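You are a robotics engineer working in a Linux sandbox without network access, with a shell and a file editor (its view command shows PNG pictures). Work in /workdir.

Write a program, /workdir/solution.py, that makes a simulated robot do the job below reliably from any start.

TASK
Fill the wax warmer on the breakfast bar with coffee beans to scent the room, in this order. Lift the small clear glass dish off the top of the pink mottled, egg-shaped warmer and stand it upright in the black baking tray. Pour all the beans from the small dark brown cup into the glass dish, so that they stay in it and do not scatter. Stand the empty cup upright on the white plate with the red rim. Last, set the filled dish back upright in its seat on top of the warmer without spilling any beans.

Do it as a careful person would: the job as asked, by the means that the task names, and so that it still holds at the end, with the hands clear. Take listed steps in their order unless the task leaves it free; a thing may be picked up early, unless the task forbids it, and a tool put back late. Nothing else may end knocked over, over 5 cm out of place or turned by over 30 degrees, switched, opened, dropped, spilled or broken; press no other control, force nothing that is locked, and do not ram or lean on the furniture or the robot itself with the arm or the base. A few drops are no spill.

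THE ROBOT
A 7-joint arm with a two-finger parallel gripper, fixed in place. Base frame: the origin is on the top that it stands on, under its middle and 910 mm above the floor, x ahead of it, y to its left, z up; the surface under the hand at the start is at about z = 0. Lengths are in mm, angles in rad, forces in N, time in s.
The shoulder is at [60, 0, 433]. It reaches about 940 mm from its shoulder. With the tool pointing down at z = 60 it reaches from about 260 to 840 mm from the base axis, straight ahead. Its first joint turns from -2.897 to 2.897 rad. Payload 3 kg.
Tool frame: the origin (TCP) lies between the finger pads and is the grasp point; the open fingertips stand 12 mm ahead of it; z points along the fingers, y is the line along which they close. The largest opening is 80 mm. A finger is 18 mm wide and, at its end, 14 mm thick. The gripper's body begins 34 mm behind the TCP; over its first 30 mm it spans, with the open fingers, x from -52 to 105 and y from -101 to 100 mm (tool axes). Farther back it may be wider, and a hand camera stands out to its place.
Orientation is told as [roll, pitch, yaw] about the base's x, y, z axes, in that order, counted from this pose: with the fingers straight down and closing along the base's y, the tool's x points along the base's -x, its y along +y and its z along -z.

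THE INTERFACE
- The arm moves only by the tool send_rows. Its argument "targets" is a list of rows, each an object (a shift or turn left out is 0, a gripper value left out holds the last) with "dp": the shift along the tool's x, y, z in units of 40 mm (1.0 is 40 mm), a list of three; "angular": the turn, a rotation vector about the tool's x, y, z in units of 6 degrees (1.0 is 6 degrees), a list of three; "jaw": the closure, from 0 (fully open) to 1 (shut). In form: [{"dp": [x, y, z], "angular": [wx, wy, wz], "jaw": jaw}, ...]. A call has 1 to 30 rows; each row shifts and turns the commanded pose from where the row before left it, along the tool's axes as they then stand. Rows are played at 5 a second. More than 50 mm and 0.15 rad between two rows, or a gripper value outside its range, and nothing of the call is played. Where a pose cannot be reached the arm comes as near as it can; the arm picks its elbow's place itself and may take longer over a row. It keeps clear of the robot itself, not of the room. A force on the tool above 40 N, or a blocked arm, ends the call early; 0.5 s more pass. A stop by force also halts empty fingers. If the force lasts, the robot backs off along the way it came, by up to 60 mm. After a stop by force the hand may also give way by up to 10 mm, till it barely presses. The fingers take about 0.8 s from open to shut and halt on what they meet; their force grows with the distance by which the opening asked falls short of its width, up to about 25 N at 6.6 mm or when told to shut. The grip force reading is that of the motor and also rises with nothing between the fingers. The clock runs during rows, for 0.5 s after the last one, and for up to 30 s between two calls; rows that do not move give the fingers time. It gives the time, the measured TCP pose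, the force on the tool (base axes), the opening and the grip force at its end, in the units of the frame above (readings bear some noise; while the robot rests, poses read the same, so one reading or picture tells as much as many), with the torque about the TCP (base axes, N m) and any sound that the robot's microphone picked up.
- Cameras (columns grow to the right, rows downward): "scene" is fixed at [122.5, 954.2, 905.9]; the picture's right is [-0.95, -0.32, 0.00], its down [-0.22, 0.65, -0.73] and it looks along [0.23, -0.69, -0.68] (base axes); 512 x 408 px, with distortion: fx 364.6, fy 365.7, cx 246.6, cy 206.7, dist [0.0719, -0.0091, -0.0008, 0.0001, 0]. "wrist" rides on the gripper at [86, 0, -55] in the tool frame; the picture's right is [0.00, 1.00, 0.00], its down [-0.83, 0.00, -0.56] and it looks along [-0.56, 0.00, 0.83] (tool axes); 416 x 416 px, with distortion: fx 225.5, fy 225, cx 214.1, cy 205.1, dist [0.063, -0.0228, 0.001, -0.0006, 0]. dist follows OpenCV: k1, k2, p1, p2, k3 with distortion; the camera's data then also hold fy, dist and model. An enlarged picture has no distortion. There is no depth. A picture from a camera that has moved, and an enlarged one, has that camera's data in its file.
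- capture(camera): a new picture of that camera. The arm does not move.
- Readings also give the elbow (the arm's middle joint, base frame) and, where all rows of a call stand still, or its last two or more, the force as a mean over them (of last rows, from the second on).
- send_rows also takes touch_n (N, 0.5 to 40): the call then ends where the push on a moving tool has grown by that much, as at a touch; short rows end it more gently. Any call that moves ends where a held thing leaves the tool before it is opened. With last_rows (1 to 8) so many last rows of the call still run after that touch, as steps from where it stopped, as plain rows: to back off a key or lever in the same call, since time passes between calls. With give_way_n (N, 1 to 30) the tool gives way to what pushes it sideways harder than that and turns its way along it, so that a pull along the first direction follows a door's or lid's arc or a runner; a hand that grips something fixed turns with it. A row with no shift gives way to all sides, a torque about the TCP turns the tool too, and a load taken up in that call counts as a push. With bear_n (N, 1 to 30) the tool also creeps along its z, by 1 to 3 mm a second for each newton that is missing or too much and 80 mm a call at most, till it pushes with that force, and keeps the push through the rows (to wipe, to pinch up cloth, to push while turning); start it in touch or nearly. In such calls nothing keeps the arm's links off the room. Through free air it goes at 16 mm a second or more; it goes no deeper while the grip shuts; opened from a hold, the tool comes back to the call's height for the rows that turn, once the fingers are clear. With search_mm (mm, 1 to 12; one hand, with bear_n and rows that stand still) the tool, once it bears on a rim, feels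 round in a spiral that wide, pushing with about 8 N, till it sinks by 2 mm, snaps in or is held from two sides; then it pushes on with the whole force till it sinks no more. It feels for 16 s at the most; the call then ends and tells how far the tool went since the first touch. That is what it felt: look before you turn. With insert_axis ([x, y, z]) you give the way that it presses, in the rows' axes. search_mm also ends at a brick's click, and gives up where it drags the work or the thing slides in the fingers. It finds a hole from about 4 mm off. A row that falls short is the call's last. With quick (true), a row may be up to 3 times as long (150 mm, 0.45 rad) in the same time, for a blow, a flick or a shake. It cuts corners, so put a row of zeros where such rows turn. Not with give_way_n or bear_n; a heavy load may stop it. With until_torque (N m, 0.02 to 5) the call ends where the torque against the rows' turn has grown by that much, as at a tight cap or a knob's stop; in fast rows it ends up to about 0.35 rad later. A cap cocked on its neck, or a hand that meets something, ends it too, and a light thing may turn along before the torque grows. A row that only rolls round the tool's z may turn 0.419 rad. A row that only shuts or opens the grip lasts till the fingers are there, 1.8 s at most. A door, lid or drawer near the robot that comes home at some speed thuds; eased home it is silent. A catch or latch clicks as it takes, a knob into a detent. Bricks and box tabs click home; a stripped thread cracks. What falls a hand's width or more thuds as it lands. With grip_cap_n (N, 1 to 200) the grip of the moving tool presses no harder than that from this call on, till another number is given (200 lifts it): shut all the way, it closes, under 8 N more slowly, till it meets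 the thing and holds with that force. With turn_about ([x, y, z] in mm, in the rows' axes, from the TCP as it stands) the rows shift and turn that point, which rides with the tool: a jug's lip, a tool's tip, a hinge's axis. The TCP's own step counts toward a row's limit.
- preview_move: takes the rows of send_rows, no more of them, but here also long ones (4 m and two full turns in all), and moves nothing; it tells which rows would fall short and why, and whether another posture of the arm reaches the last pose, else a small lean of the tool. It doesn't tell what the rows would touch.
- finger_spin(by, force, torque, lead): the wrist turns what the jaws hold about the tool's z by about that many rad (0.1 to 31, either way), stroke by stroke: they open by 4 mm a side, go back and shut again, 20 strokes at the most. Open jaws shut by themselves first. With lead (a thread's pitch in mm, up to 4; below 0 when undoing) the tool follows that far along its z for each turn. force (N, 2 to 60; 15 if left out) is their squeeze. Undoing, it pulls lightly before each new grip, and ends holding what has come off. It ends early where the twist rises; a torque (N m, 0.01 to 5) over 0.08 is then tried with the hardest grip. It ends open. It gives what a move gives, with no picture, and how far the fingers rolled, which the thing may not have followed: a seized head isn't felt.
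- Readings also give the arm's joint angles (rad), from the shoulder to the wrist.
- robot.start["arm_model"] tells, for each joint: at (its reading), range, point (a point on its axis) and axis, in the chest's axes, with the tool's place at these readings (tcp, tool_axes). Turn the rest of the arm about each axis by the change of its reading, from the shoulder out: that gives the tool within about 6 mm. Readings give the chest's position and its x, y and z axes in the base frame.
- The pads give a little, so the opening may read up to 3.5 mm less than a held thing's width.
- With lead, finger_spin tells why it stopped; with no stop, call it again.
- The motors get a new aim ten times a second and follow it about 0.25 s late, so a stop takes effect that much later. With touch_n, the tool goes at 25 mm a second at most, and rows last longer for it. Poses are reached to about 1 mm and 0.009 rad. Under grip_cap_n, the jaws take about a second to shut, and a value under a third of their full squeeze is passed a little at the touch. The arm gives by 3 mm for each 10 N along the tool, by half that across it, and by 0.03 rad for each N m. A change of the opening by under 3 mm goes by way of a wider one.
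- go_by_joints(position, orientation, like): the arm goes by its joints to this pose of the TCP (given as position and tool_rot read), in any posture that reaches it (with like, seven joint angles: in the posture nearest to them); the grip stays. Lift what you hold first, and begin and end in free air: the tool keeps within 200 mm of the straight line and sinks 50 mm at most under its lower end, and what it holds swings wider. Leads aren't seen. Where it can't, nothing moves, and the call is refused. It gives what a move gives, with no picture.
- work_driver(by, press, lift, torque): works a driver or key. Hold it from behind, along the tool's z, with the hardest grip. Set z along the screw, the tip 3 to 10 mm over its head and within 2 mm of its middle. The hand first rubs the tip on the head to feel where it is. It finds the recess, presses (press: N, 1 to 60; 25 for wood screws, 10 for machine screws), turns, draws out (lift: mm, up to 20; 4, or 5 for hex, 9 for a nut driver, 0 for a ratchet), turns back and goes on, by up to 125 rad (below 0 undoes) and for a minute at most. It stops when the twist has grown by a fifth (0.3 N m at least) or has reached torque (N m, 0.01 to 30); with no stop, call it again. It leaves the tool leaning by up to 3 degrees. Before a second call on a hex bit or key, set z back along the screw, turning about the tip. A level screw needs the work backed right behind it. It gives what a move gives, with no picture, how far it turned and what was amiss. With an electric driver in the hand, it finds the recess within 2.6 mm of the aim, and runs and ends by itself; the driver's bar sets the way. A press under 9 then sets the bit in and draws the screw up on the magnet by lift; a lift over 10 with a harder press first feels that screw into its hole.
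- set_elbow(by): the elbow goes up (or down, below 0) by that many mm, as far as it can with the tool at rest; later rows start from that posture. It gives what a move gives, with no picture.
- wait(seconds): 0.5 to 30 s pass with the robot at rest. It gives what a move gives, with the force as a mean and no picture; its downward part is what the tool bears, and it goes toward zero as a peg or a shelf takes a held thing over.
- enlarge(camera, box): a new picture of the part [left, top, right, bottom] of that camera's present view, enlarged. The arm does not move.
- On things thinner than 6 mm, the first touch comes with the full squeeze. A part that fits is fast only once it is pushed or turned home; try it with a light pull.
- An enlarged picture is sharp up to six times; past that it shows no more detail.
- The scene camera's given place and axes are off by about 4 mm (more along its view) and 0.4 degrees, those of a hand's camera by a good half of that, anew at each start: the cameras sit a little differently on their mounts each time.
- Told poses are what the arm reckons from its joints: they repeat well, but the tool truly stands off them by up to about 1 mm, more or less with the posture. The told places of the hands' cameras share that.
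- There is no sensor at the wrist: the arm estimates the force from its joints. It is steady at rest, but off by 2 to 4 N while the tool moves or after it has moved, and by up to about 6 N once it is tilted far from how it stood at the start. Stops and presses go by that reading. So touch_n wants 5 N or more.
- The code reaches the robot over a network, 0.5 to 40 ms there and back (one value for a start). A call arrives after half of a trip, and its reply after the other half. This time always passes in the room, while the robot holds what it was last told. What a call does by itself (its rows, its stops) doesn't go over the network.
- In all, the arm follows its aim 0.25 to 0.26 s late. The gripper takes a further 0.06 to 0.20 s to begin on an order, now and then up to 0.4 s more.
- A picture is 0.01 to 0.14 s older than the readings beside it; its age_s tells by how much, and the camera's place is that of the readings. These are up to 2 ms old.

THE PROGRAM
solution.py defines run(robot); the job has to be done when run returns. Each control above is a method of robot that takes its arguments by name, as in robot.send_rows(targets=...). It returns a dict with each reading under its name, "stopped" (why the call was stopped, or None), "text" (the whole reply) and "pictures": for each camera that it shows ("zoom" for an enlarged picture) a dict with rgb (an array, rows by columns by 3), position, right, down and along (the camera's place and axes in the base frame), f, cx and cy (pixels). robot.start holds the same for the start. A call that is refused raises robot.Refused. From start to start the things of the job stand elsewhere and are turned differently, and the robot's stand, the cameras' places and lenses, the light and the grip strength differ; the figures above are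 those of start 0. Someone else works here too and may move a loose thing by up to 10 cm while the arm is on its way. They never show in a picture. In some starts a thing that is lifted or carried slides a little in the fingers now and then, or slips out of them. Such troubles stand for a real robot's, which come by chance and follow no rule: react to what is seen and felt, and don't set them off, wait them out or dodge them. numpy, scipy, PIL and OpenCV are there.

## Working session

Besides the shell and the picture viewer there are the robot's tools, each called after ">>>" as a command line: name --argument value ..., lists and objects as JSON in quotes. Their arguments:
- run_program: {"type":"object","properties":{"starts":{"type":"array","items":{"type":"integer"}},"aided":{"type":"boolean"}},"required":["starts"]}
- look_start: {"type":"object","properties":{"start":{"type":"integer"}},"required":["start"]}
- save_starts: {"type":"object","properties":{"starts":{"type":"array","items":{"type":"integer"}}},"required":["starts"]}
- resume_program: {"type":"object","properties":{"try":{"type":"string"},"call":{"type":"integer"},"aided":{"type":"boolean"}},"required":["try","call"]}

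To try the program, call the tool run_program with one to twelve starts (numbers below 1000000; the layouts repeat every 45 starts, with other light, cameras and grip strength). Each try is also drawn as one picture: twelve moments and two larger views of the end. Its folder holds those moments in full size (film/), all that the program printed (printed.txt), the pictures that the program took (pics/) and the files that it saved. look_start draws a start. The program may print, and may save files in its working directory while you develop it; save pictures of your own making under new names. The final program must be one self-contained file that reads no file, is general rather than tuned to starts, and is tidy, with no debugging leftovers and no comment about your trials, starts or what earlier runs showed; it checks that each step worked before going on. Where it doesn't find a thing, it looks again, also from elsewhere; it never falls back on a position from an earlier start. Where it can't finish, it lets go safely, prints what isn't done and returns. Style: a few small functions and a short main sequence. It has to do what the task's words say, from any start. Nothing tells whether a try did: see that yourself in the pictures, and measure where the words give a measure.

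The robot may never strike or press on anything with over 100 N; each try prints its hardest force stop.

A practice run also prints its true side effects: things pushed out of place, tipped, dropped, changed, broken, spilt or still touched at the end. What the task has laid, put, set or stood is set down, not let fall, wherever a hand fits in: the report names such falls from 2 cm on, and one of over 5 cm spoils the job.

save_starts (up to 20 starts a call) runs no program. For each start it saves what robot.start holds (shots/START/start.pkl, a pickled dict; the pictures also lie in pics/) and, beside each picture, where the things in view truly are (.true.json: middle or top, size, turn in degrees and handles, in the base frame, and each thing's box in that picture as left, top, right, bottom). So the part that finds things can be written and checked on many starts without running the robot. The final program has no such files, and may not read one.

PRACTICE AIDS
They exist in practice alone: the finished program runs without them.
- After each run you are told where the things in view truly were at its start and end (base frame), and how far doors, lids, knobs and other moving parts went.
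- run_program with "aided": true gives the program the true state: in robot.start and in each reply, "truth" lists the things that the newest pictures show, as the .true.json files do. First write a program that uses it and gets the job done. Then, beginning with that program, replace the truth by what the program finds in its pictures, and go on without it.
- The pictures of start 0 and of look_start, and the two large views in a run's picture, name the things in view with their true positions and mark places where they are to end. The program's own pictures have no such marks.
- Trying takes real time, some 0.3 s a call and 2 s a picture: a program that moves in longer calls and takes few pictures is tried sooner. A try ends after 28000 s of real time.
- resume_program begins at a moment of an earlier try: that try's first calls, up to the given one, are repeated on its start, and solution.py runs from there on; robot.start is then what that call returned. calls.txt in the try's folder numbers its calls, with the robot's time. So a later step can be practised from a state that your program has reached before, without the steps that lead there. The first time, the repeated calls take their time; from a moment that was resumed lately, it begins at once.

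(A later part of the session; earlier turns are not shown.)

>>> run_program --starts '[9,33,21]' --aided true

```text
start 9: the program ran to its end; ended at 227 s after 134 calls; force stops 0; side effects: none; picture: runs/012_start9/film.png
truly, at the start (base frame, mm): wax dish middle [260.0, -820.0, 185.0], turned 180.0 degrees; baking tray middle [352.0, -406.0, 13.0], turned 140.0 degrees; coffee bean cup middle [-4.0, -510.0, 38.0], turned 172.0 degrees; side plate middle [273.0, -2.0, 12.0], turned 113.0 degrees
truly, at the end (base frame, mm): wax dish middle [257.0, -821.0, 185.0], turned -133.0 degrees; baking tray middle [352.0, -406.0, 13.0], turned 140.0 degrees; coffee bean cup middle [273.0, -3.0, 47.0], turned -29.0 degrees; side plate middle [273.0, -2.0, 12.0], turned 113.0 degrees
truly, parts that move: odds and ends drawer slides from 0 (shut) to 220 (open) mm: 0 at the start, 0 to 0 on the way, 0 at the end
Done: the filled dish sits on the warmer and the empty cup stands on the plate.

start 33: the program ran to its end; ended at 290 s after 180 calls; force stops 0; side effects: none; picture: runs/012_start33/film.png
truly, at the start (base frame, mm): wax dish middle [679.0, 410.0, 185.0], turned -45.0 degrees; baking tray middle [240.0, 252.0, 13.0], turned -162.0 degrees; coffee bean cup middle [571.0, 4.0, 38.0], turned 30.0 degrees; side plate middle [222.0, -192.0, 12.0], turned 117.0 degrees
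truly, at the end (base frame, mm): wax dish middle [678.0, 411.0, 185.0], turned -78.0 degrees; baking tray middle [240.0, 252.0, 13.0], turned -162.0 degrees; coffee bean cup middle [222.0, -191.0, 47.0], turned 69.0 degrees; side plate middle [222.0, -192.0, 12.0], turned 117.0 degrees
truly, parts that move: wax warmer button slides from 0 (shut) to 3 (open) mm: -0 at the start, -0 to -0 on the way, -0 at the end; odds and ends drawer slides from 0 (shut) to 220 (open) mm: 0 at the start, 0 to 0 on the way, 0 at the end
Trouble: the dish does not stand in the middle of the tray.
Done: the filled dish sits on the warmer and the empty cup stands on the plate.

start 21: the program ran to its end; ended at 238 s after 145 calls; force stops 0; side effects: none; picture: runs/012_start21/film.png
truly, at the start (base frame, mm): wax dish middle [834.0, -467.0, 185.0], turned -135.0 degrees; baking tray middle [648.0, -237.0, 13.0], turned -13.0 degrees; coffee bean cup middle [388.0, -471.0, 38.0], turned -179.0 degrees; side plate middle [302.0, 67.0, 12.0], turned 97.0 degrees
truly, at the end (base frame, mm): wax dish middle [833.0, -467.0, 185.0], turned 170.0 degrees; baking tray middle [648.0, -237.0, 13.0], turned -13.0 degrees; coffee bean cup middle [303.0, 69.0, 47.0], turned -18.0 degrees; side plate middle [302.0, 67.0, 12.0], turned 97.0 degrees; spotted mug middle [221.0, -274.0, 46.0], turned -135.0 degrees
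truly, parts that move: odds and ends drawer slides from 0 (shut) to 220 (open) mm: 0 at the start, 0 to 0 on the way, 0 at the end; wax warmer button slides from 0 (shut) to 3 (open) mm: -0 at the start, -0 to -0 on the way, -0 at the end; glazed cupboard door turns from 0 (shut) to 100 (open) degrees: 0 at the start, 0 to 0 on the way, 0 at the end
Done: the filled dish sits on the warmer and the empty cup stands on the plate.
```

```bash
cd /workdir && cat mk.sh && wc -l src/*.py && cat src/head.py src/motion.py
```

```text
cat src/head.py src/motion.py src/vision.py src/arm.py src/job.py > solution.py
[ "$1" = d ] && cat src/debug.py >> solution.py
python3 -m py_compile solution.py; wc -l solution.py; date
   95 src/aided1.py
  133 src/arm.py
   51 src/debug.py
   24 src/gather.py
   50 src/head.py
  264 src/job.py
  149 src/motion.py
  171 src/vision.py
  937 total
"""Fill the wax warmer's glass dish with the coffee beans from the brown cup.

Lengths are in mm and angles in rad, in the robot's base frame. A thing's place is its foot,
the middle of its underside. A pose is [x, y, z, heading, tilt, roll]: the fingers lean by tilt
from straight down toward the heading, hand camera underneath, and roll about the heading.
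A grip is the pose of the hand on an upright thing that stands at the origin.
"""
from contextlib import suppress

import cv2
import numpy as np
from scipy.spatial.transform import Rotation

UP = np.array([0.0, 0.0, 1.0])

# Radii and heights of the things.
WARMER_R, WARMER_H, SEAT_R = 70, 165, 40
DISH_R, DISH_H = 43, 40
CUP_R, CUP_H, CUP_FOOT_R = 35, 75, 30.5
PLATE_R, PLATE_H, PLATE_FLOOR = 95, 24, 9
TRAY_HALF, TRAY_H, TRAY_FLOOR = np.array([150, 110]), 25, 4
MUG_R, MUG_H = 39, 92

# The supports: how high things stand on them, and how far off the middle they may stand.
FLOORS = {"tray": TRAY_FLOOR, "plate": PLATE_FLOOR, "warmer": WARMER_H}
LEEWAY = {"tray": 30, "plate": 25, "warmer": 7}

# The robot: its shoulder, its stand, and balls (x, y, z, radius in the tool frame) that cover its hand.
SHOULDER = np.array([60.0, 0.0, 433.0])
STAND, STAND_HALF, STAND_H = np.array([-22, 47]), np.array([175, 175]), 100
TOOL_DOWN = np.diag([-1.0, 1.0, -1.0])
HAND_CAMERA = np.array([86, 0, -55])
HAND = np.array([(0, y, z, r) for y in (-80, -40, 0, 40, 80) for z, r in ((-58, 26), (-110, 36))]
                + [(92, 0, -70, 19), (60, 0, -84, 12), (-40, 0, -61, 16), (-40, 0, -76, 16),
                   (0, 0, -150, 48), (0, 0, -200, 52), (0, 0, -250, 52)])
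FINGERS = np.array([(0, y, -5, 18) for y in (-45, -15, 15, 45)])

# The dish is wider than the jaws, so its flared wall is pinched. The cup is held from
# behind and above, so that it pours away from the hand with its lip low over the dish.
DISH_GRIPS = [np.array([0, side * 38.7, DISH_H - 11, 0, tilt, -side * 0.105])
              for side in (1, -1) for tilt in np.radians([-45, -30, -15, 0, 12, 22])]
CUP_GRIP = np.array([-2, 0, CUP_H - 11, 0, np.radians(45), 0])
OPENING = {"dish": 26, "cup": 80}
GRIPPED_WIDTH = {"dish": (1, 11), "cup": (50, 77)}
HEADINGS = np.radians(np.arange(-120, 226, 15))


class Failed(Exception):
    """A step of the job did not work."""


# ---------------------------------------------------------------- poses and routes

def direction(heading):
    return np.array([np.cos(heading), np.sin(heading), 0.0])


def bearing(point):
    return np.arctan2(point[1] - SHOULDER[1], point[0] - SHOULDER[0])


def at_height(point, z):
    return np.array([point[0], point[1], z], float)


def shifted(pose, shift):
    return np.r_[pose[:3] + shift, pose[3:]]


def raised_to(pose, z, pull=0.0):
    """The pose lifted to at least z, and pulled by a share toward the middle of the arm's reach."""
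    out = np.hypot(*(pose[:2] - SHOULDER[:2]))
    return shifted(pose, UP * max(0.0, z - pose[2]) + pull * (500 - out) * direction(bearing(pose)))


def high_pose(angle, out, height, tilt=0.0):
    """A pose high over the counter that faces away from the robot."""
    return np.r_[at_height(SHOULDER + out * direction(angle), height), angle, tilt, 0]


def axes(pose):
    """The tool's axes as columns, for one pose or many."""
    angles = np.asarray(pose)[..., [3, 5, 4]] * [1, 1, -1]
    return Rotation.from_euler("ZXY", angles).as_matrix() @ TOOL_DOWN


def leaning(heading, lean):
    """The axes of a thing that leans toward a heading."""
    return Rotation.from_euler("ZY", [heading, lean]).as_matrix()


def grip_pose(grip, place, heading, lean=0.0, point=(0, 0, 0)):
    """The pose in which the gripped thing has its foot, or another point of it, at the place."""
    return np.r_[place + leaning(heading, lean) @ (grip[:3] - point), heading, grip[4] - lean, grip[5]]


def view_pose(point, angles, ahead, distance):
    """The pose in which the hand camera sees the point at a distance, by an angle ahead of the tool's axis."""
    pose = np.r_[point, angles]
    return shifted(pose, -axes(pose) @ (HAND_CAMERA + distance * np.array([-np.sin(ahead), 0, np.cos(ahead)])))


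def between(a, b, shares):
    """Poses on the way from a to b; the way curves round the robot's column."""
    ends = np.array([np.r_[np.hypot(*(p[:2] - SHOULDER[:2])), bearing(p), p[2:]] for p in (a, b)])
    way = ends[0] + np.outer(shares, ends[1] - ends[0])
    way[:, :2] = SHOULDER[:2] + way[:, :1] * np.c_[np.cos(way[:, 1]), np.sin(way[:, 1])]
    return way


def eased(a, b, step, turn):
    """Poses from a to b that start and end gently, at most step and turn apart."""
    way = between(a, b, np.linspace(0, 1, 9))
    length = 8 * np.linalg.norm(np.diff(way[:, :3], axis=0), axis=1).max()
    count = int(np.ceil(1.6 * max(length / step, np.abs(b - a)[3:].sum() / turn, 0.5)))
    return between(a, b, 0.5 - 0.5 * np.cos(np.pi * np.arange(1, count + 1) / count))


def rows_along(poses):
    frames = axes(poses)
    shifts = np.einsum("nji,nj->ni", frames[:-1], np.diff(np.array(poses)[:, :3], axis=0))
    turns = Rotation.from_matrix(frames[:-1].transpose(0, 2, 1) @ frames[1:]).as_rotvec(degrees=True)
    return [{"dp": (s / 40).tolist(), "angular": (t / 6).tolist()} for s, t in zip(shifts, turns)]


# ---------------------------------------------------------------- the arm's model

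TOUCHING = 10  # the cost of a route on which the arm would touch something
TWISTED = 1.4  # with the third joint past this angle, raising the elbow would twist the arm further


def forward(model, joints):
    """For many postures: a point on each joint's axis, the axes, the TCP and the tool's axes."""
    turn, shift = np.tile(np.eye(3), (len(joints), 1, 1)), np.tile(UP * SHOULDER[2], (len(joints), 1))
    points, spins = [], []
    for point, axis, angle in zip(np.array(model["point"]), np.array(model["axis"]), (joints - model["at"]).T):
        points.append(turn @ point + shift)
        spins.append(turn @ axis)
        turn = turn @ Rotation.from_rotvec(np.outer(angle, axis)).as_matrix()
        shift = points[-1] - turn @ point
    tool = turn @ np.array(model["tool_axes"]).T
    return np.stack(points, 1), np.stack(spins, 1), turn @ model["tcp"] + shift, tool


def follow(model, joints, poses):
    """The postures nearest to the given ones that reach the poses, and by how much they miss."""
    goal, (low, high) = axes(poses), np.array(model["range"]).T
    for _ in range(6):
        points, spins, tcp, tool = forward(model, joints)
        miss = np.c_[poses[:, :3] - tcp, 300 * Rotation.from_matrix(goal @ tool.transpose(0, 2, 1)).as_rotvec()]
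        effect = np.concatenate([np.cross(spins, tcp[:, None] - points), 300 * spins], 2)
        step = effect @ np.linalg.solve(effect.transpose(0, 2, 1) @ effect + 400 * np.eye(6), miss[..., None])
        joints = np.clip(joints + step[..., 0] / np.maximum(1, np.abs(step).max(1) / 0.3), low, high)
    return joints, np.linalg.norm(miss, axis=1)


def block(centre, height, radius=0, half=(0, 0), yaw=0.0, berth=40):
    """An upright obstacle with a rounded rectangular outline, and the berth to give it."""
    return np.r_[centre[:2], height, radius, half, yaw, berth]


def room_left(balls, radii, blocks):
    """For each set of balls, the least gap to any block, as a share of that block's berth."""
    x, y, height, radius, half_x, half_y, yaw, berth = np.array(blocks).T
    dx, dy = balls[..., 0, None] - x, balls[..., 1, None] - y
    aside = np.hypot(np.maximum(np.abs(dx * np.cos(yaw) + dy * np.sin(yaw)) - half_x, 0),
                     np.maximum(np.abs(dy * np.cos(yaw) - dx * np.sin(yaw)) - half_y, 0)) - radius
    above = balls[..., 2, None] - height
    gap = np.where((aside > 0) & (above > 0), np.hypot(aside, above), np.maximum(aside, above))
    return ((gap - radii[:, None]) / berth).min((1, 2))


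def strain(model, joints, watch):
    """How bad each posture is: near an obstacle, a joint's end or full stretch, or with the elbow far aside."""
    points, _, tcp, tool = forward(model, joints)
    forearm, room = np.linspace(points[:, 5], points[:, 3], 5, axis=1), 1
    for balls, blocks in watch:
        centres = np.concatenate([tcp[:, None] + balls[:, :3] @ tool.transpose(0, 2, 1), forearm], 1)
        room = np.minimum(room, room_left(centres, np.r_[balls[:, 3], [70] * 5], blocks))
    low, high = np.array(model["range"]).T
    spare = np.minimum(joints - low, high - joints).min(1)
    stretch = np.linalg.norm(points[:, 5] - SHOULDER, axis=1)
    excess = [1 - room, 1 - spare / 0.5, (stretch - 680) / 40, np.abs(joints[:, 2]) - 1]
    return np.array([TOUCHING, 3, 2, 1]) @ np.maximum(excess, 0) ** 2


def route_costs(model, joints, routes, watches):
    """Rates equally long routes; each leg has a watch, a list of balls on the hand with the blocks to miss."""
    joints, worst, travel = np.tile(joints, (len(routes), 1)), 0, 0
    for leg, watch in enumerate(watches):
        change = np.abs(routes[:, leg + 1] - routes[:, leg]).max(0)
        count = int(np.ceil(max(change[:3].max() / 40, change[3:].max() / 0.25, 1)))
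        ways = np.array([between(r[leg], r[leg + 1], np.arange(1, count + 1) / count) for r in routes])
        for poses in ways.transpose(1, 0, 2):
            before, (joints, miss) = joints, follow(model, joints, poses)
            now = strain(model, joints, watch) + 2 * miss
            worst = np.maximum(worst, now) if leg else now
            travel = travel + np.linalg.norm(joints - before, axis=1) * (0.03 + 0.1 * np.minimum(now, 2))
    return worst + travel
```

```bash
cd /workdir && cat src/vision.py src/arm.py
```

```text
# ---------------------------------------------------------------- outlines in pictures

def project(picture, points):
    """The columns and rows at which points show; those far out of view come out far outside."""
    ray = (points - picture["position"]) @ np.array([picture["right"], picture["down"], picture["along"]]).T
    x, y = np.moveaxis(np.clip(ray[..., :2] / np.maximum(ray[..., 2:], 1e-3), -1.6, 1.6), -1, 0)
    k1, k2, p1, p2, k3 = picture.get("dist", np.zeros(5))
    r2 = x * x + y * y
    scale = 1 + r2 * (k1 + r2 * (k2 + r2 * k3)) + 2 * (p1 * y + p2 * x)
    return (picture["cx"] + picture["f"] * (x * scale + p2 * r2),
            picture["cy"] + picture.get("fy", picture["f"]) * (y * scale + p1 * r2))


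def sample(picture, image, points):
    """The image's values at a two-dimensional array of points, zero out of view."""
    columns, rows = project(picture, points)
    return cv2.remap(np.float32(image), np.float32(columns), np.float32(rows), cv2.INTER_LINEAR)


def blur(image, sigma):
    return cv2.GaussianBlur(np.float32(image), (0, 0), sigma)


def edge_field(rgb):
    """Each pixel's edge direction as a doubled angle, as long as the edge stands out from its surroundings."""
    image = np.log(blur(rgb, 0.9) + 15)
    dx, dy = cv2.Scharr(image, -1, 1, 0) / 32, cv2.Scharr(image, -1, 0, 1) / 32
    field = blur(np.dstack([(dy * dy - dx * dx).sum(2), (-2 * dx * dy).sum(2), (dx * dx + dy * dy).sum(2)]), 0.8)
    return field[..., :2] / (field[..., 2] + 0.7 * blur(field[..., 2], 4) + 2e-4)[..., None]


def strokes(corners, per_side=1):
    """A line through the corners, as short strokes with two ends each."""
    corners = np.array(corners, float)
    points = np.linspace(corners[:-1], corners[1:], per_side + 1, axis=1)
    return np.stack([points[:, :-1], points[:, 1:]], 2).reshape(-1, 2, 3)


def ring(radius, z, first=0.0, last=2 * np.pi, count=48):
    return strokes([radius * direction(a) + z * UP for a in np.linspace(first, last, count + 1)])


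def fit_outline(picture, outline, origin, spans, steps, frame=np.eye(3)):
    """The shift and turn (six numbers, in the frame's axes) that lay an outline on edges, and how well."""
    field, spans, steps, best = edge_field(picture["rgb"]), np.array(spans, float), np.repeat(steps, 3), 0

    def match(moves):
        turns = frame @ Rotation.from_rotvec(moves[:, 3:]).as_matrix()
        ends = outline.reshape(-1, 3) @ turns.transpose(0, 2, 1) + (origin + moves[:, :3] @ frame.T)[:, None]
        columns, rows = project(picture, ends)
        angle = 2 * np.arctan2(rows[:, 1::2] - rows[:, ::2], columns[:, 1::2] - columns[:, ::2])
        found = sample(picture, field, (ends[:, ::2] + ends[:, 1::2]) / 2)
        return (found[..., 0] * np.cos(angle) + found[..., 1] * np.sin(angle)).mean(1)

    for _ in range(4):
        counts = np.ceil(spans / steps)
        moves = best + steps * np.stack(np.meshgrid(*[np.arange(-n, n + 1) for n in counts]), -1).reshape(-1, 6)
        scores = np.concatenate([match(part) for part in np.array_split(moves, len(moves) // 1000 + 1)])
        best, spans, steps = moves[scores.argmax()], steps * (spans > 0), steps / 2
    return best, scores.max()


def hand_camera_error(picture, pose):
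    """How far the hand camera sits from its told place (tool axes), from where the open fingers show."""
    finger = np.concatenate([strokes([(8.8, 48, 9), (8.8, 48, -6.5)], 12),
                             strokes([(8.8, 47, -6.5), (-8.8, 47, -6.5), (-10, 56.5, -22)], 10),
                             strokes([(8.8, 42, 9), (8.8, 53, 9), (8.8, 53, -6.5)], 6)])
    both = np.concatenate([finger, finger * [1, -1, 1]])
    move, _ = fit_outline(picture, both, pose[:3], [9, 9, 9, 0, 0, 0], [0.8, 1], axes(pose))
    return -move[:3]


# ---------------------------------------------------------------- finding the things

# The least score of an outline that is really there; that of glass is faint.
CLEARLY = {"dish": 0.2, "cup": 0.3, "plate": 0.27, "tray": 0.27, "warmer": 0.27}
CELL = 4
GRID = np.stack(np.mgrid[-340:1100:CELL, -1040:1040:CELL, 0:1], -1)[:, :, 0].astype(float)
RIMS = {
    "warmer": ring(SEAT_R, WARMER_H),
    "dish": ring(DISH_R - 0.5, DISH_H, count=120),
    "cup": ring(CUP_R - 1, CUP_H),
    "plate": np.concatenate([ring(PLATE_R, PLATE_H), ring(PLATE_R - 9, PLATE_H)]),
    "mug": ring(MUG_R - 1, MUG_H),
    "tray": strokes([(*(TRAY_HALF - 3) * c, TRAY_H) for c in ((1, 1), (-1, 1), (-1, -1), (1, -1), (1, 1))], 16)}
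PROFILES = {"dish": [(27, 0), (40, 12), (DISH_R, DISH_H)], "cup": [(CUP_FOOT_R, 0), (CUP_R, CUP_H)]}


def silhouette(name, picture, foot, frame):
    """The outline and the inner edge of the rim that the dish or the cup shows to a near camera."""
    points = np.concatenate([ring(radius, z, count=72)[:, 0] for radius, z in PROFILES[name]])
    pixels = np.float32(np.c_[project(picture, foot + points @ frame.T)])
    hull = points[cv2.convexHull(pixels, returnPoints=False)[:, 0]]
    edges = [strokes([a, b], int(np.linalg.norm(b - a) / 4) + 1) for a, b in zip(hull, np.roll(hull, 1, 0))]
    radius, height = PROFILES[name][-1]
    return np.concatenate(edges + [ring(radius - 2.7, height, np.pi / 2, 1.5 * np.pi, 36)] * (name == "dish"))


def around(image, inner, outer):
    """The mean of a top view over a ring about each of its cells."""
    reach = np.hypot(*np.mgrid[-outer:outer + 1:CELL, -outer:outer + 1:CELL])
    kernel = np.float32((reach >= inner) & (reach <= outer))
    return cv2.filter2D(np.float32(image), -1, kernel / kernel.sum())


def likeness(name, picture):
    """For each cell of GRID, how much the colours there look like the thing, from 0 to about 1."""
    height = {"warmer": 85, "cup": CUP_H, "plate": PLATE_H - 2, "tray": TRAY_H / 2, "mug": MUG_H - 20}[name]
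    view = sample(picture, blur(picture["rgb"], 0.6) + 1, GRID + height * UP)
    (red, green, blue), grey = np.moveaxis(view, -1, 0), view.mean(2)
    pale = (grey > 95) & (blue > 0.62 * red) & (green > 0.8 * red)
    if name == "warmer":
        pink = (red > 80) & (red > 1.3 * green) & (green > 0.25 * red) & (np.abs(green - blue) < 0.55 * (red - green))
        return 2 * blur((around(pink, 0, 12) > 0.05) & (around(pale, 0, 12) > 0.05) & (red > 80), 12)
    if name == "plate":
        redness = (red - green) / (red + green + 20) * (red > 90)
        return around(pale, 0, 72) ** 2 * np.clip(12 * (around(redness, 84, 92) - around(redness, 60, 76)), 0, 1)
    if name == "mug":
        spotted = around(pale & (cv2.erode(grey, np.ones((5, 5))) < 0.7 * grey), 0, 48)
        return np.clip(2.5 * spotted - 1.5 * around(pale, 84, 104), 0, 1)
    if name == "cup":
        inside, rim = around(red, 0, 24), around(red, 31, 36)
        gold = around((red > 25) & (blue < 0.5 * red) & (green > 0.4 * red), 31, 36)
        return np.clip((rim - inside) / (rim + inside + 10), 0, 1) * (0.3 + gold) * (around(grey > 0, 0, 40) > 0.99)
    smooth = blur(np.abs(grey - blur(grey, 2)), 1.5) < 0.04 * grey + 0.3
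    return around(smooth & (grey > 5) & (grey < 150) & (blue > 0.52 * red) & (green < 1.1 * red), 0, 96)


def sighting(name, picture, foot, reach, step):
    """How well the thing's rim shows within reach of a foot, and at which foot and yaw."""
    spans = [reach, reach, 0, 0, 0, np.pi / 2 * (name == "tray")]
    move, score = fit_outline(picture, RIMS[name], foot, spans, [6 if name == "tray" else step, 0.06])
    return score, foot + move[:3], move[5]


def search(name, pictures, taken):
    """The foot and yaw at which most pictures agree on the thing, away from the taken places, or None."""
    likes = np.array([cv2.dilate(likeness(name, picture), np.ones((5, 5))) for picture in pictures])
    total = blur(likes.sum(0), 2) * (np.abs(GRID[..., :2] - STAND) > STAND_HALF).any(2)
    for place in taken:
        total[np.linalg.norm(GRID[..., :2] - place[:2], axis=2) < 110] = 0
    if name == "warmer":  # its pattern tells it apart, and its seat shows only from close by
        return (GRID.reshape(-1, 3)[total.argmax()], 0.0) if total.max() > 0.9 else None
    found, most = None, 0.3
    for _ in range(3):
        cell = np.unravel_index(total.argmax(), total.shape)
        total[np.linalg.norm(GRID - GRID[cell], axis=2) < 110] = 0
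        seen = [(like[cell], *sighting(name, picture, GRID[cell], 48, 2))
                for like, picture in zip(likes, pictures) if like[cell] > 0.15]
        merits = [like * score for like, score, _, _ in seen]
        for _, _, foot, yaw in seen:
            support = sum(merit * np.exp(-np.sum((other[2] - foot) ** 2) / 30 ** 2) for merit, other in zip(merits, seen))
            if support > most:
                found, most = (foot, yaw), support
    return found


def wall_behind(warmer, pictures):
    """The cupboard behind the warmer as a block, from where its pale front meets the dark counter."""
    facings, gaps = (a.reshape(-1, 1) for a in np.meshgrid(np.arange(-1, 1, 0.04) + bearing(warmer), np.arange(120, 300, 6)))
    along, contrast = np.arange(-220, 221, 10), 0
    for picture in pictures:
        front, back = (sample(picture, picture["rgb"].mean(2) + 10, warmer + np.stack(
            [(gaps + d) * np.cos(facings) - along * np.sin(facings),
             (gaps + d) * np.sin(facings) + along * np.cos(facings), 0 * (gaps + along)], 2)) for d in (-15, 15))
        contrast = contrast + (np.clip(np.log((back + 1) / (front + 1)), -1, 1) * (front * back > 0)).mean(1)
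    facing, gap = facings[contrast.argmax(), 0], gaps[contrast.argmax(), 0]
    handles, depth = 40, 200
    return block(warmer + (gap - handles + depth) * direction(facing), 2000, half=(depth, 300), yaw=facing)


# ---------------------------------------------------------------- the robot and the counter

class Arm:
    """The robot, with its pose and with the thing that it holds and the grip on it."""

    def __init__(self, robot):
        self.robot, self.held, self.grip = robot, None, None
        self._note(robot.start, np.zeros(6))
        self.camera_error = hand_camera_error(robot.start["pictures"]["wrist"], self.pose)

    def _note(self, reply, aim):
        angles = Rotation.from_euler("xyz", reply["tool_rot"]).as_euler("ZXY")[[0, 2, 1]] * [1, -1, 1]
        angles += 2 * np.pi * np.round((aim[3:] - angles) / (2 * np.pi))
        self.reading, self.pose = reply, np.r_[reply["position"], angles]

    def picture(self, camera="wrist"):
        picture = self.robot.capture(camera=camera)["pictures"][camera]
        error = axes(self.pose) @ self.camera_error if camera == "wrist" else 0
        return dict(picture, position=picture["position"] + error)

    def jaws(self, opening):
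        self._note(self.robot.send_rows(targets=[{"jaw": 1 - opening / 80}]), self.pose)

    def grips(self, name):
        least, most = GRIPPED_WIDTH[name]
        return least < self.reading["gripper_width"] < most

    def play(self, poses, **options):
        """Moves through poses, one a row, and tells why the arm stopped early, if it did."""
        for first in range(0, len(poses), 30):
            part = poses[first:first + 30]
            self._note(self.robot.send_rows(targets=rows_along([self.pose, *part]), **options), part[len(part) // 2])
            if self.held and not self.grips(self.held):
                raise Failed(f"the {self.held} slipped out of the fingers")
            if self.reading["stopped"]:
                return self.reading["stopped"]
        return None

    def go(self, *route, step=45, **options):
        """Moves from pose to pose, by at most step mm a row."""
        for pose in route:
            if np.abs((pose - self.pose) * [1, 1, 1, 80, 80, 80]).max() > 1:
                stopped = self.play(eased(self.pose, pose, step, 0.13), **options)
                if stopped or np.linalg.norm(self.pose[:3] - pose[:3]) > 8:
                    raise Failed(f"the hand did not get through ({stopped or 'out of reach'})")

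    def check_grip(self):
        """Measures how the held thing now sits in the fingers; only the cup's lean can be told."""
        picture, frame = self.picture(), leaning(self.pose[3], self.grip[4] - self.pose[4])
        outline = silhouette(self.held, picture, self.pose[:3] - frame @ self.grip[:3], frame) - self.grip[:3]
        spans = [12, 0, 21, 0, 0.3 * (self.held == "cup"), 0]
        move, score = fit_outline(picture, outline, self.pose[:3], spans, [1.5, 0.03], frame)
        if score > CLEARLY[self.held] + 0.005 * np.linalg.norm(move[:3]):
            self.grip = shifted(self.grip, -leaning(0, -move[4]) @ move[:3]) + [0, 0, 0, 0, move[4], 0]

    def reaches(self, route):
        shares = np.linspace(0, 1, 30 // len(route) + 1)[1:]
        poses = np.concatenate([[self.pose]] + [between(a, b, shares) for a, b in zip([self.pose, *route], route)])
        return "would fall short" not in self.robot.preview_move(targets=rows_along(poses))["text"]

    def load(self):
        """Balls that cover the fingers and what they hold."""
        if not self.held:
            return FINGERS
        centres = [20 * direction(a) + z * UP for a in np.arange(4) * np.pi / 2 for z in (20, self.grip[2] - 8)]
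        return np.r_[FINGERS, [(*(centre - self.grip[:3]) @ axes(self.grip), 23) for centre in centres]]

    def elbow_swing(self):
        return abs(self.reading["joint angles"][2])

    def begin(self, routes, counter, close_to=None, dislikes=0):
        """Picks the safest of the routes, travels to its first pose and gives its index."""
        if 0.5 < self.elbow_swing() < TWISTED:
            with suppress(self.robot.Refused):
                self._note(self.robot.set_elbow(by=300), self.pose)
        detours = [(0,), (150,), (270,), (380,), (300, 0.4)]
        whole = np.array([[self.pose, raised_to(self.pose, *detour), raised_to(route[0], *detour), *route]
                          for detour in detours for route in routes])
        on_the_way = [(np.r_[HAND, self.load()], counter.blocks(self.held))]
        at_work = [(HAND, counter.blocks(self.held, close_to)),
                   (self.load(), counter.blocks(self.held, close_to, "counter", "tray", "plate"))]
        watches = [on_the_way] * 3 + [at_work] * (len(routes[0]) - 1)
        costs = route_costs(self.robot.start["arm_model"], self.reading["joint angles"], whole, watches)
        for index in np.argsort((costs.reshape(len(detours), -1) + dislikes).ravel())[:40]:
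            if costs[index] < TOUCHING and self.reaches(whole[index, 1:]):
                self.go(*whole[index, 1:4])
                return index % len(routes)
        raise Failed("the arm has no clear way")

    def withdraw(self, counter):
        """Draws the hand up and in, which also untwists the arm."""
        angles = bearing(self.pose) + np.array([0, 0.5, -0.5])
        self.begin([[high_pose(angle, out, 450)] for angle in angles for out in (340, 400)], counter)


class Counter:
    """Where the things were last seen."""

    def __init__(self):
        self.feet, self.yaws, self.wall = {}, {}, None

    def place_on(self, support):
        return at_height(self.feet[support], FLOORS[support])

    def landing(self, point):
        """Where a thing above the point comes to stand."""
        offset = {name: (point - self.feet[name]) @ leaning(self.yaws[name], 0)[:, :2] for name in FLOORS}
        over = {"tray": (np.abs(offset["tray"]) < TRAY_HALF).all(), "plate": np.hypot(*offset["plate"]) < PLATE_R,
                "warmer": np.hypot(*offset["warmer"]) < SEAT_R}
        return at_height(point, max(FLOORS[name] * over[name] for name in FLOORS))

    def update(self, name, picture, reach=130):
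        """Looks for a thing's rim near its last place; tells how far it has moved, or None if it does not show."""
        last = self.feet[name]
        step = np.linalg.norm(picture["position"] - last - RIMS[name][0, 0, 2] * UP) / picture["f"] * 2.5
        near, far = (sighting(name, picture, last, span, step) for span in (12, reach))
        score, foot, yaw = far if far[0] > max(near[0] + 0.08, 0.32) else near
        if score < CLEARLY[name]:
            return None
        self.feet[name], self.yaws[name] = foot if name in FLOORS else self.landing(foot), yaw
        return np.linalg.norm(self.feet[name] - last)

    def blocks(self, *without):
        sizes = {"warmer": (WARMER_H - 10, WARMER_R, 20), "dish": (DISH_H, DISH_R, 15), "cup": (CUP_H, CUP_R, 30),
                 "plate": (PLATE_H, PLATE_R, 10), "mug": (MUG_H, 2 * MUG_R, 25), "tray": (TRAY_H, 0, 8)}
        blocks = [block(STAND, 0, 5000, berth=15), block(STAND, STAND_H, half=STAND_HALF, berth=20),
                  block(SHOULDER, 480, 85, berth=25)] + ([] if self.wall is None else [self.wall])
        for name in self.feet.keys() - without:
            (height, radius, berth), foot = sizes[name], self.feet[name]
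            blocks.append(block(foot, foot[2] + height, radius, TRAY_HALF * (name == "tray"), self.yaws[name], berth))
        return blocks
```

```bash
cd /workdir && cat src/job.py; cat src/debug.py; cat rep.sh; cat ed.py
```

```text
# ---------------------------------------------------------------- looking

VIEW_DISTANCE = {"warmer": 175, "dish": 120, "cup": 170, "plate": 300, "tray": 330}


def survey(arm, counter, names=("warmer", "plate", "tray", "cup", "mug")):
    """Searches the whole counter for things, with the fixed camera and from high above."""
    pictures, missing = [], list(names)
    for bearings, height in (((-1.1, 0, 1.1), 500), ((1.7, 0.55, -0.55, -1.7), 420)):
        pictures.append(arm.picture("scene"))
        for angle in bearings:
            arm.begin([[high_pose(angle, out, height, -0.15)] for out in (350, 300)], counter)
            pictures.append(arm.picture())
        pictures.append(arm.picture("scene"))
        for name in list(missing):
            taken = [foot for other, foot in counter.feet.items() if other != name] if name == "mug" else []
            if found := search(name, pictures, taken):
                counter.feet[name], counter.yaws[name] = found
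                missing.remove(name)
        if set(missing) <= {"mug"}:
            counter.wall = wall_behind(counter.feet["warmer"], pictures)
            return
    raise Failed(f"not found: {', '.join(missing)}")


def look_down_on(arm, counter, name, farther=1):
    """Brings the hand camera over a thing's last place and tells how far it has moved, or None."""
    if arm.elbow_swing() >= TWISTED:
        arm.withdraw(counter)
    rim = counter.feet[name] + RIMS[name][0, 0, 2] * UP
    angles = [(bearing(rim) + heading, tilt, 0) for heading in HEADINGS for tilt in (-0.75, -0.38, 0, 0.3)]
    arm.begin([[view_pose(rim, a, 0.38, farther * VIEW_DISTANCE[name])] for a in angles], counter,
              dislikes=[2 * abs(a[1] + 0.38) for a in angles])
    return counter.update(name, arm.picture(), 130 * farther)


def locate(arm, counter, name):
    """Finds a thing exactly; where it is not at its last place, looks from higher up and then everywhere."""
    for _ in range(4):
        moved = look_down_on(arm, counter, name)
        if moved is not None and moved < 20:
            return
        if moved is None and look_down_on(arm, counter, name, farther=2) is None:
            survey(arm, counter, ["tray" if name == "dish" else name])
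            if name == "dish":
                counter.feet["dish"] = counter.place_on("tray")
    raise Failed(f"the {name} is not to be seen standing upright")


def find_things(arm, counter):
    survey(arm, counter)
    counter.feet["dish"], counter.yaws["dish"] = counter.place_on("warmer"), 0.0
    locate(arm, counter, "warmer")
    counter.feet["dish"] = counter.place_on("warmer")


def seen_ahead(arm, counter, name):
    """Whether the thing stands just ahead of the open fingers; its place is then refined."""
    picture, foot, frame = arm.picture(), counter.feet[name], leaning(arm.pose[3], 0)
    move, score = fit_outline(picture, silhouette(name, picture, foot, frame), foot, [14, 14, 0, 0, 0, 0], [1, 1], frame)
    if score < CLEARLY[name] or np.abs(move).max() > 8:
        return False
    counter.feet[name] = foot + frame @ move[:3] / 2
    return True


# ---------------------------------------------------------------- handling

def backed_off(name, pose):
    """The pose from which the fingers close in on a thing, and to which they leave it."""
    return shifted(pose, 55 * UP - 55 * direction(pose[3]) * (name == "cup"))


def let_go(arm, name):
    arm.held = None
    arm.jaws(OPENING[name])
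    arm.go(backed_off(name, arm.pose), step=15)


def reach_for(arm, counter, name, support):
    """Brings the open fingers near a thing, for a grip that also suits the support, and gives that grip."""
    grips = DISH_GRIPS if name == "dish" else [CUP_GRIP]
    choices = [(grip, heading) for grip in grips for heading in HEADINGS]
    for _ in range(3):
        locate(arm, counter, name)
        foot, goal, routes = counter.feet[name], counter.place_on(support), []
        for grip, heading in choices:
            pose = grip_pose(grip, foot, bearing(foot) + heading)
            end = grip_pose(grip, goal, bearing(goal) + heading)
            onward = [raised_to(pose, 240), raised_to(end, 240), end] if name == "dish" else []
            routes.append([backed_off(name, pose), pose, *onward])
        arm.jaws(OPENING[name])
        index = arm.begin(routes, counter, name, [abs(grip[4]) for grip, _ in choices])
        if seen_ahead(arm, counter, name):
            return choices[index][0]
    raise Failed(f"the {name} is not where it was seen")


def pick_up(arm, counter, name, support):
    grip = reach_for(arm, counter, name, support)
    arm.go(grip_pose(grip, counter.feet[name], arm.pose[3]), step=8, touch_n=9)
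    arm.jaws(0)
    if not arm.grips(name):
        let_go(arm, name)
        raise Failed(f"the fingers missed the {name}")
    arm.held, arm.grip = name, grip
    if counter.feet[name][2] == TRAY_FLOOR:  # the tray's edge may lie under the robot's stand
        counter.feet[name] = (counter.feet[name] + 2 * counter.place_on("tray")) / 3
    arm.go(grip_pose(grip, counter.feet[name] + 38 * UP, arm.pose[3]), step=10)
    arm.check_grip()
    if arm.grip[2] > grip[2] + 10:
        raise Failed(f"the {name} slid to the fingertips")


def set_down(arm, counter, place):
    """Lowers the held thing onto a place below it till it is felt to stand, and lets go."""
    name, heading, on_seat = arm.held, arm.pose[3], place[2] == WARMER_H
    arm.go(grip_pose(arm.grip, place + 35 * UP, heading), step=30)
    if not on_seat:  # seen through the glass, the seat's edges pass for the dish's
        arm.check_grip()
    goal = grip_pose(arm.grip, place, heading)
    arm.go(shifted(goal, 24 * UP), step=10)
    for _ in range(3):
        height = arm.pose[2]
        touched = arm.play(eased(arm.pose, shifted(goal, -12 * UP), 3, 0.1), touch_n=5.5)
        if not goal[2] + 4 < arm.pose[2] < height - 2:
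            break
    if not touched or (arm.pose[2] > goal[2] + 10 and not on_seat):
        raise Failed(f"the {name} finds no level footing")
    counter.feet[name] = place
    let_go(arm, name)


def carry_over(arm, counter, support):
    """Brings the held thing above a support, with the support in the hand camera's view."""
    ahead = {"dish": 0.24, "cup": 0.05}[arm.held]
    for farther in (1, 1, 1.4, 1):
        place = counter.place_on(support)
        ends = [grip_pose(arm.grip, place, bearing(place) + heading) for heading in HEADINGS]
        arm.begin([[view_pose(place, end[3:], ahead, farther * VIEW_DISTANCE[support]), shifted(end, 35 * UP), end]
                   for end in ends], counter, support)
        moved = counter.update(support, arm.picture())
        if moved is None:
            counter.update(support, arm.picture("scene"))
        elif moved < 20:
            return
    raise Failed(f"the {support} is not where it was seen")


def stand_on(arm, counter, name, support):
    """Stands the dish or the cup in the middle of a support and sees that it stands there."""
    if arm.held != name:
        locate(arm, counter, support)
        pick_up(arm, counter, name, support)
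    carry_over(arm, counter, support)
    set_down(arm, counter, counter.place_on(support))
    if support != "warmer":  # the seat is hidden now
        locate(arm, counter, support)
    locate(arm, counter, name)
    if np.linalg.norm(counter.feet[name] - counter.place_on(support)) > LEEWAY[support]:
        raise Failed(f"the {name} does not stand in the middle of the {support}")


# ---------------------------------------------------------------- pouring

def pouring_pose(grip, dish, heading, degrees):
    """The pose that tips the cup by so many degrees with its lip low over the near half of the dish."""
    gap = np.interp(degrees, [65, 90, 114, 126], [24, 10, 8, 16])
    lip = dish + (DISH_H + gap) * UP - 18 * direction(heading)
    return grip_pose(grip, lip, heading, np.radians(degrees), (CUP_R, 0, CUP_H))


def line_up(arm, counter):
    """Brings the cup beside the dish, tipped short of pouring, and sees the dish from there."""
    blind_side = 0
    for _ in range(5):
        dish, routes = counter.feet["dish"], []
        choices = [(heading, side) for heading in bearing(dish) + HEADINGS for side in {1, -1} - {blind_side}]
        for heading, side in choices:
            poses = [pouring_pose(arm.grip, dish, heading, degrees) for degrees in (65, 95, 126)]
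            routes.append([shifted(poses[0], leaning(heading, 0) @ (40, 72 * side, 4)), *poses])
        _, side = choices[arm.begin(routes, counter, "dish")]
        arm.check_grip()
        moved = counter.update("dish", arm.picture())
        if moved is not None and moved < 8:
            return
        blind_side = side if moved is None else 0
    raise Failed("the dish is not where it was seen")


def holds_beans(picture, dish):
    """Whether much of the dish's floor is darker than its wall."""
    grey, floor = picture["rgb"].mean(2), np.stack(np.mgrid[-20:21, -20:21, 8:9], -1)[:, :, 0]
    wall = np.median(sample(picture, grey, dish + ring(DISH_R - 4, DISH_H - 6)))
    return (sample(picture, grey, dish + floor) < 0.6 * wall).mean() > 0.3


def pour(arm, counter):
    """Empties the cup into the dish and sees that the dish's floor is then dark with beans."""
    pick_up(arm, counter, "cup", "plate")
    line_up(arm, counter)
    dish, beside = counter.feet["dish"], arm.pose

    def tip(degrees):
        if stopped := arm.play([pouring_pose(arm.grip, dish, beside[3], d) for d in degrees]):
            arm.go(shifted(pouring_pose(arm.grip, dish, beside[3], 65), 20 * UP))
            raise Failed(f"the cup could not be tipped ({stopped})")

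    arm.go(pouring_pose(arm.grip, dish, beside[3], 65), step=25)
    tip(np.arange(65, 93, 3))
    arm.check_grip()
    tip(np.r_[92:100:2, 100:120, 120:127:2, [126] * 6])
    tip(np.arange(125, 64, -4))
    arm.go(beside, step=25)
    if not holds_beans(arm.picture(), dish):
        raise Failed("no beans show in the dish")


# ---------------------------------------------------------------- the job

def put_back(arm, counter):
    """Frees the hand: what it holds is stood back where it was taken from, and what it lost is noted."""
    if arm.held and not arm.grips(arm.held):
        counter.feet[arm.held] = counter.landing(arm.pose[:3] - leaning(arm.pose[3], 0) @ arm.grip[:3])
        let_go(arm, arm.held)
    arm.go(shifted(arm.pose, 30 * UP), step=15)
    if arm.held:
        foot = counter.feet[arm.held]
        ends = [grip_pose(arm.grip, foot, bearing(foot) + heading) for heading in HEADINGS]
        arm.begin([[shifted(end, 45 * UP), end] for end in ends], counter, "warmer" if foot[2] == WARMER_H else None)
        set_down(arm, counter, foot)


def attempt(arm, counter, step, *arguments):
    """Tries a step a few times and tells whether it worked."""
    for _ in range(4):
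        try:
            step(arm, counter, *arguments)
            return True
        except (Failed, arm.robot.Refused) as trouble:
            print(f"Trouble: {trouble}.")
        try:
            put_back(arm, counter)
        except (Failed, arm.robot.Refused) as trouble:
            print(f"Trouble in freeing the hand: {trouble}.")
    return False


STEPS = [("find the things", find_things),
         ("stand the dish in the tray", stand_on, "dish", "tray"),
         ("pour the beans into the dish", pour),
         ("stand the cup on the plate", stand_on, "cup", "plate"),
         ("set the dish back on the warmer", stand_on, "dish", "warmer"),
         ("draw the hand clear", Arm.withdraw)]


def run(robot):
    arm, counter = Arm(robot), Counter()
    for number, (_, *step) in enumerate(STEPS):
        if not attempt(arm, counter, *step):
            print("Not done: " + "; ".join(left[0] for left in STEPS[number:]) + ".")
            return
    print("Done: the filled dish sits on the warmer and the empty cup stands on the plate.")


# ---- practice logging
import json, time
_T={};_N=[0];_LOG=[];_out=open('dbg.txt','w')
def _p(*a): print(*a,file=_out,flush=True)
def _r(v,n=0): return np.round(np.array(v,float),n).tolist() if n else np.round(np.array(v,float)).astype(int).tolist()
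class _Spy:
    def __init__(s,r): s._r=r; s.start=r.start; s.Refused=r.Refused; s._t(r.start); s.arm=None
    def _t(s,r):
        for x in r.get('truth') or []:
            k={'wax dish':'dish','baking tray':'tray','coffee bean cup':'cup','side plate':'plate','wax warmer':'warmer','spotted mug':'mug'}.get(x['name'])
            if k:
                if k in _T and np.linalg.norm(np.subtract(_T[k]['centre'],x['centre']))>2.5 and k!=s.arm.held: _p('   !! MOVED',k,_T[k]['centre'],x['centre'],'tilt',x['tilt'],'call',_N[0],'hand was',_r(s.arm.pose[:3]),'now',r.get('position'))
                _T[k]=x
        if 'warmer' not in _T and 'dish' in _T: _T['warmer']=dict(_T['dish'],centre=_T['dish']['centre'][:2]+[83])
    def __getattr__(s,n):
        def f(**k):
            r=getattr(s._r,n)(**k);_N[0]+=1
            if n=='preview_move' and 'short' in r['text']: _p('   preview',r['text'][:230])
            s._t(r)
            if n=='capture': _LOG.append({'n':_N[0],'pose':s.arm.pose.tolist(),'held':s.arm.held,'grip':None if s.arm.grip is None else s.arm.grip.tolist(),'truth':dict(_T),'err':s.arm.camera_error.tolist()})
            if n in('send_rows','set_elbow'):
                h=''
                if s.arm.held in _T:
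                    R=Rotation.from_euler('xyz',r['tool_rot']).as_matrix()@TOOL_DOWN
                    h=f"inhand {_r(R.T@np.subtract(_T[s.arm.held]['centre'],r['position']))} tilt {_T[s.arm.held]['tilt']}"
                _p(_N[0],r['time_s'],_r(r['position']),_r(Rotation.from_euler('xyz',r['tool_rot']).as_euler('ZXY',degrees=True)[[0,2,1]]*[1,-1,1]),'F',_r(r['contact_force']),'w',r['gripper_width'],'q',_r(r['joint angles'],1),h,'ELBOW'*(n!='send_rows'),(r['stopped'] or '')[:110],[l for l in r['text'].split('\n') if 'sound' in l or 'heard' in l] or '')
            return r
        return f
def _wrap(o,n,after):
    g=getattr(o,n) if not isinstance(o,dict) else o[n]
    def f(*a,**k):
        r=g(*a,**k);after(r,*a);return r
    o.__setitem__(n,f) if isinstance(o,dict) else setattr(o,n,f)
_S=[]
def _e(c,n): return _r(c.feet[n][:2]-_T[n]['centre'][:2],1) if n in _T and n in c.feet else _r(c.feet[n],1) if n in c.feet else None
_wrap(globals(),'fit_outline',lambda r,*a:_S.append(r))
_wrap(Counter,'update',lambda r,c,n,*a:_p('   @update',n,'pic',_N[0],'moved',None if r is None else round(r,1),'scores',_r([x[1] for x in _S[-2:]],2),'err',_e(c,n)))
_wrap(globals(),'seen_ahead',lambda r,a,c,n:_p('   @ahead',n,'pic',_N[0],r,round(_S[-1][1],2),_r(_S[-1][0][:2],1),'err',_e(c,n)))
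_wrap(globals(),'survey',lambda r,a,c,*x:_p('   @survey',{n:_e(c,n) for n in c.feet}))
_wrap(globals(),'route_costs',lambda r,*a:_p('   cost',round(r.min(),2),'n',int((r<TOUCHING).sum())))
def _g(r,a,*x):
    lean=a.grip[4]-a.pose[4];c=a.pose[:3]+leaning(a.pose[3],lean)@(UP*{'dish':20,'cup':37.5}[a.held]-a.grip[:3])
    _p('   @grip',a.held,'pic',_N[0],round(_S[-1][1],2),_r(a.grip[:3],1),round(np.degrees(a.grip[4]),1),*(['err',_r(c-_T[a.held]['centre'],1),'lean',round(np.degrees(lean),1),_T[a.held]['tilt']] if a.held in _T else []))
_wrap(Arm,'check_grip',_g)
_wrap(Arm,'__init__',lambda r,a,robot:setattr(robot,'arm',a))
_run=run
def run(robot):
    try: _run(_Spy(robot))
    finally: json.dump(_LOG,open('log.json','w'));_p('cpu',time.process_time())
# compact report of a run
for d in runs/$1*; do echo "== $d"; python3 - $d <<'P'
import sys,re,numpy as np
for l in open(sys.argv[1]+'/dbg.txt'):
    l=l.strip();m=re.search(r'err (\[.*?\])',l);e=np.abs(eval(m.group(1))).max() if m else 0
    big=False
    if '!!' in l:
        a,b=re.findall(r'\[.*?\]',l)[:2];big=np.linalg.norm(np.subtract(eval(a),eval(b)))>7
    if big or (5.5<e<150) or 'None' in l or 'False' in l or 'preview' in l or 'heard' in l or 'sound' in l or (l.startswith('cost') and float(l.split()[1])>2.5) or ('stopped' in l and 'as much as was asked' not in l) or l.startswith('cpu'): print('  ',l[:230])
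P
done
def sub(f,a,b):
    f='src/'+f+'.py';s=open(f).read();assert s.count(a)==1,(f,a,s.count(a));open(f,'w').write(s.replace(a,b))
def cut(f,a,b,new):
    f='src/'+f+'.py';s=open(f).read();i=s.index(a);j=s.index(b,i) if b else len(s);open(f,'w').write(s[:i]+new+s[j:])
```

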